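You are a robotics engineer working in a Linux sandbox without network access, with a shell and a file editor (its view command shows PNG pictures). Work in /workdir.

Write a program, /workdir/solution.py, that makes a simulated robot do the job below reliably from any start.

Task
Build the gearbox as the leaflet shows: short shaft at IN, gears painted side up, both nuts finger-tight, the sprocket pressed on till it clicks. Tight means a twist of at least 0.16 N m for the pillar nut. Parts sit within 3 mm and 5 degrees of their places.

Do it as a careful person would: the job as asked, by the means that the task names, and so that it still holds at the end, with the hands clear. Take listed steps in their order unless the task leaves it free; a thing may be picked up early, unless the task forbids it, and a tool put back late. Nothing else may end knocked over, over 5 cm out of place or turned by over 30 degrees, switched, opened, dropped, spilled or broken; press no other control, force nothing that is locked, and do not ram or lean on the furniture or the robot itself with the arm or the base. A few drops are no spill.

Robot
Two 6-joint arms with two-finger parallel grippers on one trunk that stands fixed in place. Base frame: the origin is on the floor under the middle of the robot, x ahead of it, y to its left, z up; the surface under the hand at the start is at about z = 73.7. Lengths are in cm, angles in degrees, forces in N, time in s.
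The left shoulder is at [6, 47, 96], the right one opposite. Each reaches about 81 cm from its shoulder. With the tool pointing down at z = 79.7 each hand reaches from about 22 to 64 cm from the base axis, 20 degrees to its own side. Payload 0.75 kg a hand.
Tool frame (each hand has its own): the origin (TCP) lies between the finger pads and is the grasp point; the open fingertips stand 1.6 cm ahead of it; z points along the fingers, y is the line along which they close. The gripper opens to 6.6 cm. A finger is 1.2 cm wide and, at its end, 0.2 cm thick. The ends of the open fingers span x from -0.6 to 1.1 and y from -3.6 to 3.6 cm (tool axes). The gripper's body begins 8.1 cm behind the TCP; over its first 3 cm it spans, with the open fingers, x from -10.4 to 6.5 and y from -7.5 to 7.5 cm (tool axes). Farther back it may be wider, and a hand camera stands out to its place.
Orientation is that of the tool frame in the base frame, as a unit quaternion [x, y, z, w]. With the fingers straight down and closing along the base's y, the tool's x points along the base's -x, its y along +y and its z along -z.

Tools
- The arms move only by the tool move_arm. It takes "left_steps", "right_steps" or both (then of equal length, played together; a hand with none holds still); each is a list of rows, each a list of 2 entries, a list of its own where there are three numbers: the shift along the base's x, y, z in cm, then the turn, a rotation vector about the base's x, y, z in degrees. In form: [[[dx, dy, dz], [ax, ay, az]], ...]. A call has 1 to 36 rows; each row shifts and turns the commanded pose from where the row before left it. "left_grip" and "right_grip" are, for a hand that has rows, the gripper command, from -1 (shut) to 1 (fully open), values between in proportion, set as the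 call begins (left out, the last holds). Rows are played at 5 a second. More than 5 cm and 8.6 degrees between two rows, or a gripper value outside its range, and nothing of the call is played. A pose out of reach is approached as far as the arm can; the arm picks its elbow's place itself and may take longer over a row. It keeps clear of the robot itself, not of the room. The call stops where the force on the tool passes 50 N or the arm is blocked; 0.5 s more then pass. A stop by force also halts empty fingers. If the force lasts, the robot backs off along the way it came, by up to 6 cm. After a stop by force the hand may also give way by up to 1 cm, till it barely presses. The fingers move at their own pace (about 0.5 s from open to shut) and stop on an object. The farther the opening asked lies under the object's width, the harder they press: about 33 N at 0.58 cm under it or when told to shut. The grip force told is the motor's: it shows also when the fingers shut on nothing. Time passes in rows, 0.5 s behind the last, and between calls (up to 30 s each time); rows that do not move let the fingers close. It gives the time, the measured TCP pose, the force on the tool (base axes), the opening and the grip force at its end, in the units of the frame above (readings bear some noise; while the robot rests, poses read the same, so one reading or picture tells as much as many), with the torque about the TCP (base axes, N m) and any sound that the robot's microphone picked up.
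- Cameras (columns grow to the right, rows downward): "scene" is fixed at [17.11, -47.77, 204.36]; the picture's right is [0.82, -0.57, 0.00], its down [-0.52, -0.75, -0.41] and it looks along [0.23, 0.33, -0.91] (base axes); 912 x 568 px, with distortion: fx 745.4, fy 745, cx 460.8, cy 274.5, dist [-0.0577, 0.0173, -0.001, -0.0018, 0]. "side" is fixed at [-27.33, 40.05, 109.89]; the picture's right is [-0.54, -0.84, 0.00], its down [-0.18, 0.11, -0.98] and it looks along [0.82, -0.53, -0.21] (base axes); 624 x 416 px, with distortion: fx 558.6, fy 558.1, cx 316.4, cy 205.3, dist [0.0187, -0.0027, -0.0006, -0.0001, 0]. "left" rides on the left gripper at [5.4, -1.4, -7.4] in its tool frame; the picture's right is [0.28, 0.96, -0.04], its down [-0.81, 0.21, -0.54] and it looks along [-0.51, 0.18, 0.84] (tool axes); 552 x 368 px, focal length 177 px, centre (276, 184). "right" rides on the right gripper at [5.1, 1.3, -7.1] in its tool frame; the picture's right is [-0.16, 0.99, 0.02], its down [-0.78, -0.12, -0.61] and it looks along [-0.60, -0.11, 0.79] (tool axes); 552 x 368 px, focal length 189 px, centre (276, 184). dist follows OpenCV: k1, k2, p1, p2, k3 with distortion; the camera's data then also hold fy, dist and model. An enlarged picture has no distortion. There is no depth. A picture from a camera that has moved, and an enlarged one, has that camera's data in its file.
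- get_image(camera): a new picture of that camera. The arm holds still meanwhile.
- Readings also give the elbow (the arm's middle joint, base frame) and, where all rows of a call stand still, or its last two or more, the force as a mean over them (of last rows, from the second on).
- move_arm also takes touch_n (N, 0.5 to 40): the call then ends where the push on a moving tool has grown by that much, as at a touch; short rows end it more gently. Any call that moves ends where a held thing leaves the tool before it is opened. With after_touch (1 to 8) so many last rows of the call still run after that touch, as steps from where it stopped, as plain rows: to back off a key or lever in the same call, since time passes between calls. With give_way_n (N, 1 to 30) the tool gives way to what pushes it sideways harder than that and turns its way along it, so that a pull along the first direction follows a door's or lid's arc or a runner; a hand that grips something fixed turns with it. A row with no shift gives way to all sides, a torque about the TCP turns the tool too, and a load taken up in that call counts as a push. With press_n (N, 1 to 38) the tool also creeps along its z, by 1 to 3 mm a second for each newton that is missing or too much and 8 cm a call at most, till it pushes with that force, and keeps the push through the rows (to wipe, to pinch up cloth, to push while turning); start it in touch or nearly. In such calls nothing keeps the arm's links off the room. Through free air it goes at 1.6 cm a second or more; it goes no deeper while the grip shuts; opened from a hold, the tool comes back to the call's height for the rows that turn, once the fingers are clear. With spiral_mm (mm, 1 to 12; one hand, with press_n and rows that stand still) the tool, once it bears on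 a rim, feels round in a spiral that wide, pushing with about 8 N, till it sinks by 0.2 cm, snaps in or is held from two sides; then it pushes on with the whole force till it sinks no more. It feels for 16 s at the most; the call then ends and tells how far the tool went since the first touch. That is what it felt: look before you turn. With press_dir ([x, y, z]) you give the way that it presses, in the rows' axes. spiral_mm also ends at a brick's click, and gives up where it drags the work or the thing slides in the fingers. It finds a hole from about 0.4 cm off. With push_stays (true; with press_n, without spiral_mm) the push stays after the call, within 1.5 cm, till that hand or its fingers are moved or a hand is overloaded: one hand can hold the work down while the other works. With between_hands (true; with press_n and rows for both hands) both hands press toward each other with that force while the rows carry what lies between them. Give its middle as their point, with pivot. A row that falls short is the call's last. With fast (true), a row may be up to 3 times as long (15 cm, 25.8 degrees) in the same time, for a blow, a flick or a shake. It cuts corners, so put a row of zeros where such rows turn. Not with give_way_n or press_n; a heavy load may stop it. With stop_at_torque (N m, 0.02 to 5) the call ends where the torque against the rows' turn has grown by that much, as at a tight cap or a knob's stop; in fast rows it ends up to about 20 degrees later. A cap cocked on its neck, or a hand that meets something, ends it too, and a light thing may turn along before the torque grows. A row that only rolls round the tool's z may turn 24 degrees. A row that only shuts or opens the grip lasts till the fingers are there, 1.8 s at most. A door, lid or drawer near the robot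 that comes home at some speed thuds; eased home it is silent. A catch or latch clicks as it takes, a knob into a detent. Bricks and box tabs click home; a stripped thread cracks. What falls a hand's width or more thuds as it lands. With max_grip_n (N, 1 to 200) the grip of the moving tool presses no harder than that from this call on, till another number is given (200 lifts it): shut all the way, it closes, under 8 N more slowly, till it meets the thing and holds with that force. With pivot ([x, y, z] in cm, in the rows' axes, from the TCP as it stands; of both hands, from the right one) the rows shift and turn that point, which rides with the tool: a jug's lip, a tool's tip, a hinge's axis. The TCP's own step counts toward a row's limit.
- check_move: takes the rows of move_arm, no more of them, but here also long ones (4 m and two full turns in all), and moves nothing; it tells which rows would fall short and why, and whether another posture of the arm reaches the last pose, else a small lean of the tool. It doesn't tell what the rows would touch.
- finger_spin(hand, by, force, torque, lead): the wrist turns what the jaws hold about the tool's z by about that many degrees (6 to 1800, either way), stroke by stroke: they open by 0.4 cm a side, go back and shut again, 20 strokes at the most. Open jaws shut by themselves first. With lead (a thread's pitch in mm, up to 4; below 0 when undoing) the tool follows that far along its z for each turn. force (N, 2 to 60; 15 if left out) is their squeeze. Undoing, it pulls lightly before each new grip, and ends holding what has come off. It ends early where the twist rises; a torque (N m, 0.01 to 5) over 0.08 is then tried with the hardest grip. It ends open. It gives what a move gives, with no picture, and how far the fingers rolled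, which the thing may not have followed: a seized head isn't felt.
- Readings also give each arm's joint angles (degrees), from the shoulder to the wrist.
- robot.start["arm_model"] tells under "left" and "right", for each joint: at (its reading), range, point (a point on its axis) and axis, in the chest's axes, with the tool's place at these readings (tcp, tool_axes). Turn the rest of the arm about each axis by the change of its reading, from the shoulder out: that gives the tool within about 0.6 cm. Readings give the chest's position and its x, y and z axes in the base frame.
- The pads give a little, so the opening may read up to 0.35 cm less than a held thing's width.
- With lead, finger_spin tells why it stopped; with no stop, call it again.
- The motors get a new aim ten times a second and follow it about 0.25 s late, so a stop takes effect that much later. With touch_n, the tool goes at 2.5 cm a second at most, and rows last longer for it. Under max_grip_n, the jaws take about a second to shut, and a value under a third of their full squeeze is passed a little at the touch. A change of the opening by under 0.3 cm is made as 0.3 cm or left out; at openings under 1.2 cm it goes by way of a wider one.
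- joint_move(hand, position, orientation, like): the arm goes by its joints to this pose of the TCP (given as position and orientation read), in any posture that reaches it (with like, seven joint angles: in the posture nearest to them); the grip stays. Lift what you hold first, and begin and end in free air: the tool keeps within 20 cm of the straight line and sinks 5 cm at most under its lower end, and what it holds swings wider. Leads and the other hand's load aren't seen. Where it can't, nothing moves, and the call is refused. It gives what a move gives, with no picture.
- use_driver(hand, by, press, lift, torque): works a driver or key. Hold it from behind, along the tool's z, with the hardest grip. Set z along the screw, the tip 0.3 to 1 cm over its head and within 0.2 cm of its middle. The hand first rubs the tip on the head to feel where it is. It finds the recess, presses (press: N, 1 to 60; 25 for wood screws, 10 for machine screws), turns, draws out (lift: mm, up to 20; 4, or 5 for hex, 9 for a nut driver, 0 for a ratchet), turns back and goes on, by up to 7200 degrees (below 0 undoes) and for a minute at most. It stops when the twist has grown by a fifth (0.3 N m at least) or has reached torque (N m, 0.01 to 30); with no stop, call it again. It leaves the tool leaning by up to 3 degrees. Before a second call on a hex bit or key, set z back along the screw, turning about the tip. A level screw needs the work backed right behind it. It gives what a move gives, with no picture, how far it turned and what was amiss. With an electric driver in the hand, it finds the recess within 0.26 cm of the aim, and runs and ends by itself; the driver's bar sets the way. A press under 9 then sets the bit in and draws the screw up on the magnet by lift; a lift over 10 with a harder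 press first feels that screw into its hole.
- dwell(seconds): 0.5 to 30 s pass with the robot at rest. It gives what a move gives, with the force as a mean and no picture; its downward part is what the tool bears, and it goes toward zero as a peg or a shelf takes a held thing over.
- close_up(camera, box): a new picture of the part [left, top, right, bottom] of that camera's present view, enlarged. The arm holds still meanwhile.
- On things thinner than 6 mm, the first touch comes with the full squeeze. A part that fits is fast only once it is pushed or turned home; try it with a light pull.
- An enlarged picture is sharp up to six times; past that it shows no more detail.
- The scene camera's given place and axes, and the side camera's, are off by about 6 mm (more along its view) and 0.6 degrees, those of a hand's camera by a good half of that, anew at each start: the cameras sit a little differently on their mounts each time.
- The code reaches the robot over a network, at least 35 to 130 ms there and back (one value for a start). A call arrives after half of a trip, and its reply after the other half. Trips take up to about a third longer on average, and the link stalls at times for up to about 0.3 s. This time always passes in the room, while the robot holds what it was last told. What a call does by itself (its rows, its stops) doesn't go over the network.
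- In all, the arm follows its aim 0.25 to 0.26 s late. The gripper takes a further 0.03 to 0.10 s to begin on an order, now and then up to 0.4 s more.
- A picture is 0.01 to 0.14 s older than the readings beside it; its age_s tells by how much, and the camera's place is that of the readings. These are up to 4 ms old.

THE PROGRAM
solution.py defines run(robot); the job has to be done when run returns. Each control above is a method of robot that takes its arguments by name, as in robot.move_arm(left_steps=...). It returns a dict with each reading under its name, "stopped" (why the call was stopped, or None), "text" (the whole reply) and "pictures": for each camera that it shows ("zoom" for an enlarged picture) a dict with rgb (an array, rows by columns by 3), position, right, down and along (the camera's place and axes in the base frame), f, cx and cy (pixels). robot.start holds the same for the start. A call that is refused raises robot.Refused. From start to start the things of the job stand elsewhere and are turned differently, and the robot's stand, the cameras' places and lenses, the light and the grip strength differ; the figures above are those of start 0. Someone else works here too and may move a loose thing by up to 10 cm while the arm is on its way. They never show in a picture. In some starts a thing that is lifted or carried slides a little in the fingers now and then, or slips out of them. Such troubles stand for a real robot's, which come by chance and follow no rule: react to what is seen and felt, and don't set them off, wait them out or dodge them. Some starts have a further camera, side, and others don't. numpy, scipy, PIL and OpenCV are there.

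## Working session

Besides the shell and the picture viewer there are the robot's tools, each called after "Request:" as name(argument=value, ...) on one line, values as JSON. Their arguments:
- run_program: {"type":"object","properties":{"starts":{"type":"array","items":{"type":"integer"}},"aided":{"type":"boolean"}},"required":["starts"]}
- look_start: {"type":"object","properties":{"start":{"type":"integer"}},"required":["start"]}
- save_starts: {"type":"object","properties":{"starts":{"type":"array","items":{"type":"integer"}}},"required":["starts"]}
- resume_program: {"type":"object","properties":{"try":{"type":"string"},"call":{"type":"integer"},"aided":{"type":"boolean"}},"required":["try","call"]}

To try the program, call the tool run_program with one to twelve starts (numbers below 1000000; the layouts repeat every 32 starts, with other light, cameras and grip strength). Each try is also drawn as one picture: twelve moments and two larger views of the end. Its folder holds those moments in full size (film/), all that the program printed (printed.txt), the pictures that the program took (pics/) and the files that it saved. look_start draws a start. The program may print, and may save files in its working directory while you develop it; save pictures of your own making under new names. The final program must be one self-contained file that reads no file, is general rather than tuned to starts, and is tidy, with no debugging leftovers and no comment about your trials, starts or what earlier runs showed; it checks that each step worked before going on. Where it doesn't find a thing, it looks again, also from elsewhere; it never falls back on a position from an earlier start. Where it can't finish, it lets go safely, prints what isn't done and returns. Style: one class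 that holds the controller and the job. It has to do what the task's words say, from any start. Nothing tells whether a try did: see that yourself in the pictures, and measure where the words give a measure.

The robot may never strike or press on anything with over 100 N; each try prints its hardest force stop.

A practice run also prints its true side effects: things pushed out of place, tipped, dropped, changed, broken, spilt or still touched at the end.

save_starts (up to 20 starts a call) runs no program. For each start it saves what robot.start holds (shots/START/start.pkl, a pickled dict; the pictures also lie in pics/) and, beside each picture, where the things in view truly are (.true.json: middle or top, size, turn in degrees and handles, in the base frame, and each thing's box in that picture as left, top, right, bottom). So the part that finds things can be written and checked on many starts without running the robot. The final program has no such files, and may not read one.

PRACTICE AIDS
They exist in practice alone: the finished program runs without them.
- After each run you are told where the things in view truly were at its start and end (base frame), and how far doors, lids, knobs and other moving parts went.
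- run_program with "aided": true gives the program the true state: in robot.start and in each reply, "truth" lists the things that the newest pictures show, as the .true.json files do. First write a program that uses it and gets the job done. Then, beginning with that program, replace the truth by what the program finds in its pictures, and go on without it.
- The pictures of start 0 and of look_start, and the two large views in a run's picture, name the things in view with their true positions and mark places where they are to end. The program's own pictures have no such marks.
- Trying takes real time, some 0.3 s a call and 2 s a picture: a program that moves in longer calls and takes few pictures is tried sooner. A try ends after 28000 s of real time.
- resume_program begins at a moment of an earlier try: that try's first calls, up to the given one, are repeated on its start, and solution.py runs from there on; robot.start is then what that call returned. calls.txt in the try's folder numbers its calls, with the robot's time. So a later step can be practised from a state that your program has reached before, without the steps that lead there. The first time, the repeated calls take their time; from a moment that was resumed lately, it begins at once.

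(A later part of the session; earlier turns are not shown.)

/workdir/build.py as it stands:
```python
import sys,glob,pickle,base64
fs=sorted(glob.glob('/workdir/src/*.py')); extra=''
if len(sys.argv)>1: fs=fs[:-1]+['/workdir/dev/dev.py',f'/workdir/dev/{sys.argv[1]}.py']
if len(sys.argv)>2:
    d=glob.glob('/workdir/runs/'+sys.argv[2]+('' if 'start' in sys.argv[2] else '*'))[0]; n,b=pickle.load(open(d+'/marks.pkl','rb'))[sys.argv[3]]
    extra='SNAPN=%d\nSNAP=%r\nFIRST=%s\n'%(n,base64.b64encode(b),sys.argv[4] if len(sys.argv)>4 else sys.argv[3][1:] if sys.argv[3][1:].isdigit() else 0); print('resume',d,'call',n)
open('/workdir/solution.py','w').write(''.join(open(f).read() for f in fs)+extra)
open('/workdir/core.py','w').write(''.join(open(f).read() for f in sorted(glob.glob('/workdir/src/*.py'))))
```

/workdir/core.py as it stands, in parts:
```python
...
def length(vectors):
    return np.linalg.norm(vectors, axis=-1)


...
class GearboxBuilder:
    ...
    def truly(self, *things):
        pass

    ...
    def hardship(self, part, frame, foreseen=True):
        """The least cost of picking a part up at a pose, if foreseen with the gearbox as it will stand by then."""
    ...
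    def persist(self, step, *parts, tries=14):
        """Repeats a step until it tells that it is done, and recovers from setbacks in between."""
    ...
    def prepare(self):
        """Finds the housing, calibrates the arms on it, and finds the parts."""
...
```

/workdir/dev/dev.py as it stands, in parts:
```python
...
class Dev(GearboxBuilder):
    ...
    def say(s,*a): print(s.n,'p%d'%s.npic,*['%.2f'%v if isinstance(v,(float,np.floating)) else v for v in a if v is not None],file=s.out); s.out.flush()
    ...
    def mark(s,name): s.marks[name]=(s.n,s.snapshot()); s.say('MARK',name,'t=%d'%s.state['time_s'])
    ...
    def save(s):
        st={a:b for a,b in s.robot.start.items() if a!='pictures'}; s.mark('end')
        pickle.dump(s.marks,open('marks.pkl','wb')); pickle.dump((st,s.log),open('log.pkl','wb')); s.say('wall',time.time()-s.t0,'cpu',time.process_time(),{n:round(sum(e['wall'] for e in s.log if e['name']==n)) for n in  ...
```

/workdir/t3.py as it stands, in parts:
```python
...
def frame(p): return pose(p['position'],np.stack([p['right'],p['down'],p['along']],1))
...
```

Request:
resume_program(try="runs/030_start30", call=110, aided=true)

```text
start 30: the program ran to its end; ended at 230 s after 26 calls; force stops 0; side effects: none; picture: runs/034_start30/film.png
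truly, at the start (base frame, cm): short shaft middle [53.9, 29.9, 78.5], turned -90.0 degrees; long shaft middle [53.9, 24.7, 79.3], turned -90.0 degrees; small red gear middle [47.3, -17.6, 74.9], turned 170.0 degrees; large red gear middle [37.9, 6.3, 74.9], turned -42.0 degrees; large yellow gear middle [41.6, -21.1, 74.9], turned -154.0 degrees; small yellow gear middle [50.7, 35.3, 74.9], turned 15.0 degrees; small blue gear middle [55.8, 20.0, 74.9], turned 38.0 degrees; large blue gear middle [56.2, -9.6, 74.9], turned -117.0 degrees; ball bearing middle [55.6, 1.6, 74.9], turned -56.0 degrees; ball bearing middle [34.5, -7.1, 74.9], turned -28.0 degrees; bearing plate middle [28.5, 20.5, 74.8], turned 81.0 degrees; pillar nut middle [35.1, 16.4, 74.9], turned 47.0 degrees; pillar nut middle [34.1, 32.2, 74.9], turned 105.0 degrees; chain sprocket middle [45.0, 29.3, 75.0], turned -74.0 degrees; oil pipe middle [31.8, -30.7, 77.4], turned -90.0 degrees; tappet bucket middle [47.7, -25.6, 75.6], turned -92.0 degrees
truly, at the end (base frame, cm): short shaft middle [46.9, 10.8, 79.1], turned -101.0 degrees; long shaft middle [55.9, 24.4, 80.3], turned -104.0 degrees; small red gear middle [47.3, -17.6, 74.9], turned 170.0 degrees; large red gear middle [37.9, 6.3, 74.9], turned -42.0 degrees; large yellow gear middle [41.6, -21.1, 74.9], turned -154.0 degrees; small yellow gear middle [50.7, 35.3, 74.9], turned 15.0 degrees; small blue gear middle [55.8, 20.0, 74.9], turned 38.0 degrees; large blue gear middle [56.2, -9.6, 74.9], turned -117.0 degrees; ball bearing middle [55.6, 1.6, 74.9], turned -56.0 degrees; ball bearing middle [34.5, -7.1, 74.9], turned -28.0 degrees; bearing plate middle [28.5, 20.5, 74.8], turned 81.0 degrees; pillar nut middle [35.1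, 16.4, 74.9], turned 47.0 degrees; pillar nut middle [34.1, 32.2, 74.9], turned 105.0 degrees; chain sprocket middle [45.0, 29.3, 75.0], turned -74.0 degrees; oil pipe middle [31.8, -30.7, 77.4], turned -90.0 degrees; tappet bucket middle [38.0, -29.7, 75.6], turned -70.0 degrees
Traceback (most recent call last):
  File "solution.py", line 1864, in run
    x.recover([b]); x.persist(x.install,b,tries=4)
    ~~~~~~~~~^^^^^
  File "solution.py", line 1736, in recover
    self.survey(self.scan())
    ~~~~~~~~~~~^^^^^^^^^^^^^
  File "solution.py", line 1142, in survey
    self.find_parts(views, self.scene, loose)
    ~~~~~~~~~~~~~~~^^^^^^^^^^^^^^^^^^^^^^^^^^
  File "solution.py", line 1129, in find_parts
    for sighting in self.sightings_of(views, frame, guises.values()):
                    ~~~~~~~~~~~~~~~~~^^^^^^^^^^^^^^^^^^^^^^^^^^^^^^^
  File "solution.py", line 1120, in sightings_of
    score *= min(1, 1.4 * self.novelty(guise, place)) if guise.roll > 0 else 1
                          ~~~~~~~~~~~~^^^^^^^^^^^^^^
  File "solution.py", line 1104, in novelty
    pixels = project(self.before, carry(self.scene @ inverse(self.housing) @ frame, self.outline(guise)))
  File "solution.py", line 174, in project
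    return points[..., :2] / np.maximum(points[..., 2:], 0.3) * view.focal + view.centre
                                                                ^^^^^^^^^^
AttributeError: 'NoneType' object has no attribute 'focal'
```

```bash
cd /workdir && D=$(ls -d runs/* | tail -1); echo $D; grep -v "housing\|learn\|travel" $D/out.txt | cut -c1-170 | tail -40
cat > dev/rake1.py <<'E'
def run(robot):
    x=Dev(robot)
    try:
        x.prepare(); x.mark('prep')
        for p in x.parts[:2]: x.persist(x.install,p)
        x.mark('shafts')
        for p in x.parts[2:]:
            F=p.frame; x.persist(x.bring_forward,p,x.parts[1],tries=5)
            if length((F-p.frame)[:2,3])>1: x.say('AFTER',p.name,p.frame[:3,3],x.truly(p,p.frame),x.hardship(p,p.frame))
    except Exception: traceback.print_exc()
    x.save()
E
python3 build.py rake1
```

```text
runs/034_start30
71 p3 MARK safe71 t=206
75 p5 seen long shaft 0.09 114 [ 0.25 -0.    2.03] TRUE [ 8.5 17.5 -1.4] y-104 t28
94 p19 MARK end t=228
94 p19 wall 22.66 cpu 3.01 {'get_image': 1, 'close_up': 9, 'move_arm': 9, 'joint_move': 1}
```

Request:
run_program(starts=[14,26,29], aided=true)

```text
start 14: the program ran to its end; ended at 879 s after 438 calls; force stops 0; side effects: none; picture: runs/035_start14/film.png
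truly, at the start (base frame, cm): short shaft middle [63.6, 21.9, 78.7], turned -102.0 degrees; long shaft middle [62.4, 16.6, 79.5], turned -102.0 degrees; small red gear middle [52.6, 16.8, 74.9], turned -54.0 degrees; large red gear middle [44.7, -13.8, 74.9], turned 50.0 degrees; large yellow gear middle [49.7, -23.6, 74.9], turned -132.0 degrees; small yellow gear middle [59.2, -7.6, 74.9], turned -23.0 degrees; small blue gear middle [49.8, 25.0, 74.9], turned -107.0 degrees; large blue gear middle [30.6, -10.8, 74.9], turned 123.0 degrees; ball bearing middle [55.8, -30.1, 74.9], turned -77.0 degrees; ball bearing middle [42.3, -1.7, 74.9], turned -22.0 degrees; bearing plate middle [34.6, 6.3, 74.8], turned -108.0 degrees; pillar nut middle [36.3, 27.0, 74.9], turned 52.0 degrees; pillar nut middle [59.3, 4.7, 74.9], turned 33.0 degrees; chain sprocket middle [44.8, 10.1, 75.0], turned -118.0 degrees; oil pipe middle [29.2, -32.9, 77.7], turned -102.0 degrees; tappet bucket middle [38.3, -30.1, 75.6], turned -76.0 degrees
truly, at the end (base frame, cm): short shaft middle [52.7, 4.6, 79.3], turned -134.0 degrees; long shaft middle [65.7, 10.2, 75.0], turned -178.0 degrees; small red gear middle [52.6, 16.8, 74.9], turned -54.0 degrees; large red gear middle [44.7, -13.8, 74.9], turned 50.0 degrees; large yellow gear middle [49.7, -23.6, 74.9], turned -132.0 degrees; small yellow gear middle [59.2, -7.6, 74.9], turned -23.0 degrees; small blue gear middle [49.8, 25.0, 74.9], turned -107.0 degrees; large blue gear middle [30.6, -10.8, 74.9], turned 123.0 degrees; ball bearing middle [55.8, -30.1, 74.9], turned -77.0 degrees; ball bearing middle [42.3, -1.7, 74.9], turned -22.0 degrees; bearing plate middle [34.6, 6.3, 74.8], turned -108.0 degrees; pillar nut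 middle [36.3, 27.0, 74.9], turned 52.0 degrees; pillar nut middle [59.3, 4.7, 74.9], turned 33.0 degrees; chain sprocket middle [44.8, 10.1, 75.0], turned -118.0 degrees; gearbox leaflet middle [78.9, 1.9, 88.2], turned -106.0 degrees; oil pipe middle [29.2, -32.9, 77.7], turned -102.0 degrees
Traceback (most recent call last):
  File "solution.py", line 1864, in run
    for p in x.parts[:2]: x.persist(x.install,p)
                          ~~~~~~~~~^^^^^^^^^^^^^
  File "solution.py", line 1751, in persist
    raise Setback(trouble or "a part won't go home")
RuntimeError: the long shaft is out of reach

start 26: the program ran to its end; ended at 418 s after 215 calls; force stops 0; side effects: none; picture: runs/035_start26/film.png
truly, at the start (base frame, cm): short shaft middle [57.5, 20.9, 78.6], turned -80.0 degrees; long shaft middle [58.5, 15.4, 79.4], turned -80.0 degrees; small red gear middle [60.2, -22.5, 74.7], turned -158.0 degrees; large red gear middle [65.1, -27.5, 74.7], turned -131.0 degrees; large yellow gear middle [42.7, 10.8, 74.7], turned -71.0 degrees; small yellow gear middle [37.0, 14.8, 74.7], turned -134.0 degrees; small blue gear middle [52.5, 25.0, 74.7], turned -176.0 degrees; large blue gear middle [54.6, -17.2, 74.7], turned 35.0 degrees; ball bearing middle [49.4, 17.2, 74.7], turned -145.0 degrees; ball bearing middle [41.8, -17.2, 74.7], turned -149.0 degrees; bearing plate middle [41.0, -3.3, 74.6], turned 102.0 degrees; pillar nut middle [62.7, -3.8, 74.7], turned 26.0 degrees; pillar nut middle [29.1, 18.0, 74.7], turned 104.0 degrees; chain sprocket middle [44.3, -23.0, 74.8], turned 31.0 degrees; oil pipe middle [46.2, -42.8, 77.5], turned -80.0 degrees; tappet bucket middle [57.5, -36.8, 75.4], turned -102.0 degrees
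truly, at the end (base frame, cm): short shaft middle [53.9, 0.8, 79.2], turned -75.0 degrees; long shaft middle [54.6, -3.4, 80.0], turned -70.0 degrees; small red gear middle [60.2, -22.5, 74.7], turned -158.0 degrees; large red gear middle [65.1, -27.5, 74.7], turned -131.0 degrees; large yellow gear middle [42.7, 10.8, 74.7], turned -71.0 degrees; small yellow gear middle [37.0, 14.8, 74.7], turned -134.0 degrees; small blue gear middle [52.5, 25.0, 74.7], turned -176.0 degrees; large blue gear middle [54.6, -17.2, 74.7], turned 35.0 degrees; ball bearing middle [49.4, 17.2, 74.7], turned -145.0 degrees; ball bearing middle [41.8, -17.2, 74.7], turned -149.0 degrees; bearing plate middle [41.0, -3.3, 74.6], turned 102.0 degrees; pillar nut middle [62.7, -12.1, 74.7], turned 31.0 degrees; pillar nut middle [29.1, 18.0, 74.7], turned 104.0 degrees; chain sprocket middle [44.3, -23.0, 74.8], turned 31.0 degrees; tappet bucket middle [57.5, -36.8, 75.4], turned -102.0 degrees; gearbox leaflet middle [80.7, 6.0, 87.5], turned -85.0 degrees

start 29: the program ran to its end; ended at 311 s after 166 calls; force stops 0; side effects: none; picture: runs/035_start29/film.png
truly, at the start (base frame, cm): short shaft middle [52.3, 9.3, 77.4], turned -98.0 degrees; long shaft middle [51.6, 4.0, 78.2], turned -98.0 degrees; small red gear middle [49.3, -25.3, 73.7], turned 170.0 degrees; large red gear middle [41.6, 3.5, 73.7], turned -176.0 degrees; large yellow gear middle [35.7, -38.8, 73.7], turned -99.0 degrees; small yellow gear middle [33.8, -28.4, 73.7], turned 114.0 degrees; small blue gear middle [39.4, -29.3, 73.7], turned 90.0 degrees; large blue gear middle [33.4, -7.3, 73.7], turned -142.0 degrees; ball bearing middle [52.0, -2.2, 73.7], turned 78.0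 degrees; ball bearing middle [32.7, 3.5, 73.7], turned 178.0 degrees; bearing plate middle [23.8, -5.0, 73.6], turned -105.0 degrees; pillar nut middle [24.7, 13.6, 73.7], turned 143.0 degrees; pillar nut middle [48.9, -37.1, 73.7], turned -73.0 degrees; chain sprocket middle [34.6, 14.1, 73.8], turned 145.0 degrees; tappet bucket middle [44.2, -47.6, 74.5], turned -146.0 degrees; tappet bucket middle [33.9, -47.5, 74.5], turned -102.0 degrees
truly, at the end (base frame, cm): short shaft middle [42.8, -8.8, 78.0], turned -93.0 degrees; long shaft middle [42.3, -12.7, 78.8], turned -67.0 degrees; small red gear middle [49.3, -25.3, 73.7], turned 170.0 degrees; large red gear middle [41.6, 3.5, 73.7], turned -176.0 degrees; large yellow gear middle [35.7, -38.8, 73.7], turned -99.0 degrees; small yellow gear middle [33.8, -28.4, 73.7], turned 114.0 degrees; small blue gear middle [39.4, -29.3, 73.7], turned 90.0 degrees; large blue gear middle [33.4, -7.3, 73.7], turned -142.0 degrees; ball bearing middle [52.0, -2.2, 73.7], turned 78.0 degrees; ball bearing middle [32.7, 3.5, 73.7], turned 178.0 degrees; bearing plate middle [25.0, -0.5, 73.6], turned -105.0 degrees; pillar nut middle [24.7, 13.6, 73.7], turned 143.0 degrees; pillar nut middle [48.9, -37.1, 73.7], turned -73.0 degrees; chain sprocket middle [34.6, 14.1, 73.8], turned 145.0 degrees; orange plug lead middle [51.8, 46.5, 73.4]; gearbox leaflet middle [66.5, -13.4, 86.7], turned -90.0 degrees
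```

```bash
cd /workdir && ls && wc src/* && cat build.py && cat sum.sh
```

```text
build.py
cal.py
core.py
dev
dl.py
e1.py
e2.py
e3.py
e4.py
e5.py
e6.py
ed.py
explib.py
final.py
mont.py
pics
runs
shots
show.sh
solution.py
src
start0
stats.py
sum.sh
t1.py
t10.py
t11.py
t12.py
t13.py
t14.py
t15.py
t16.py
t2.py
t20.py
t21.py
t22.py
t23.py
t24.py
t25.py
t26.py
t27.py
t28.py
t29.py
t3.py
t30.py
t31.py
t32.py
t33.py
t34.py
t35.py
t36.py
t37.py
t38.py
t39.py
t4.py
t40.py
t41.py
t42.py
t43.py
t44.py
t45.py
t46.py
t47.py
t48.py
t49.py
t5.py
t6.py
t7.py
t8.py
t9.py
tmp
   18   116   663 src/10_head.py
   53   140  1214 src/20_math.py
  245  1633 13091 src/25_edges.py
  195  1477 10750 src/30_models.py
  232  1454 12288 src/40_motion.py
  226  1619 13929 src/45_sight.py
  180  1259 11220 src/47_survey.py
  222  1741 13781 src/50_plan.py
  243  1499 14053 src/60_hand.py
  197   894  8774 src/70_job.py
    4     3    52 src/99_tail.py
 1815 11835 99815 total
import sys,glob,pickle,base64
fs=sorted(glob.glob('/workdir/src/*.py')); extra=''
if len(sys.argv)>1: fs=fs[:-1]+['/workdir/dev/dev.py',f'/workdir/dev/{sys.argv[1]}.py']
if len(sys.argv)>2:
    d=glob.glob('/workdir/runs/'+sys.argv[2]+('' if 'start' in sys.argv[2] else '*'))[0]; n,b=pickle.load(open(d+'/marks.pkl','rb'))[sys.argv[3]]
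    extra='SNAPN=%d\nSNAP=%r\nFIRST=%s\n'%(n,base64.b64encode(b),sys.argv[4] if len(sys.argv)>4 else sys.argv[3][1:] if sys.argv[3][1:].isdigit() else 0); print('resume',d,'call',n)
open('/workdir/solution.py','w').write(''.join(open(f).read() for f in fs)+extra)
open('/workdir/core.py','w').write(''.join(open(f).read() for f in sorted(glob.glob('/workdir/src/*.py'))))
#!/bin/bash
for d in /workdir/runs/$1*; do echo "## $(basename $d) $(grep 'MARK end' $d/out.txt) $(cat $d/printed.txt|cut -c1-400)"; awk '/MARK p/{p=$4} /SETBACK|relay|REPLY|anchor ref|no holder/{ if ($0 ~ /torque grew|heard: snap/ || ($0 ~ /SETBACK stopped/)) next; print "  ",p,$0}' $d/out.txt | sed 's/; the commanded pose is now the measured one//' | cut -c1-150 | head -${2:-12}; done
```

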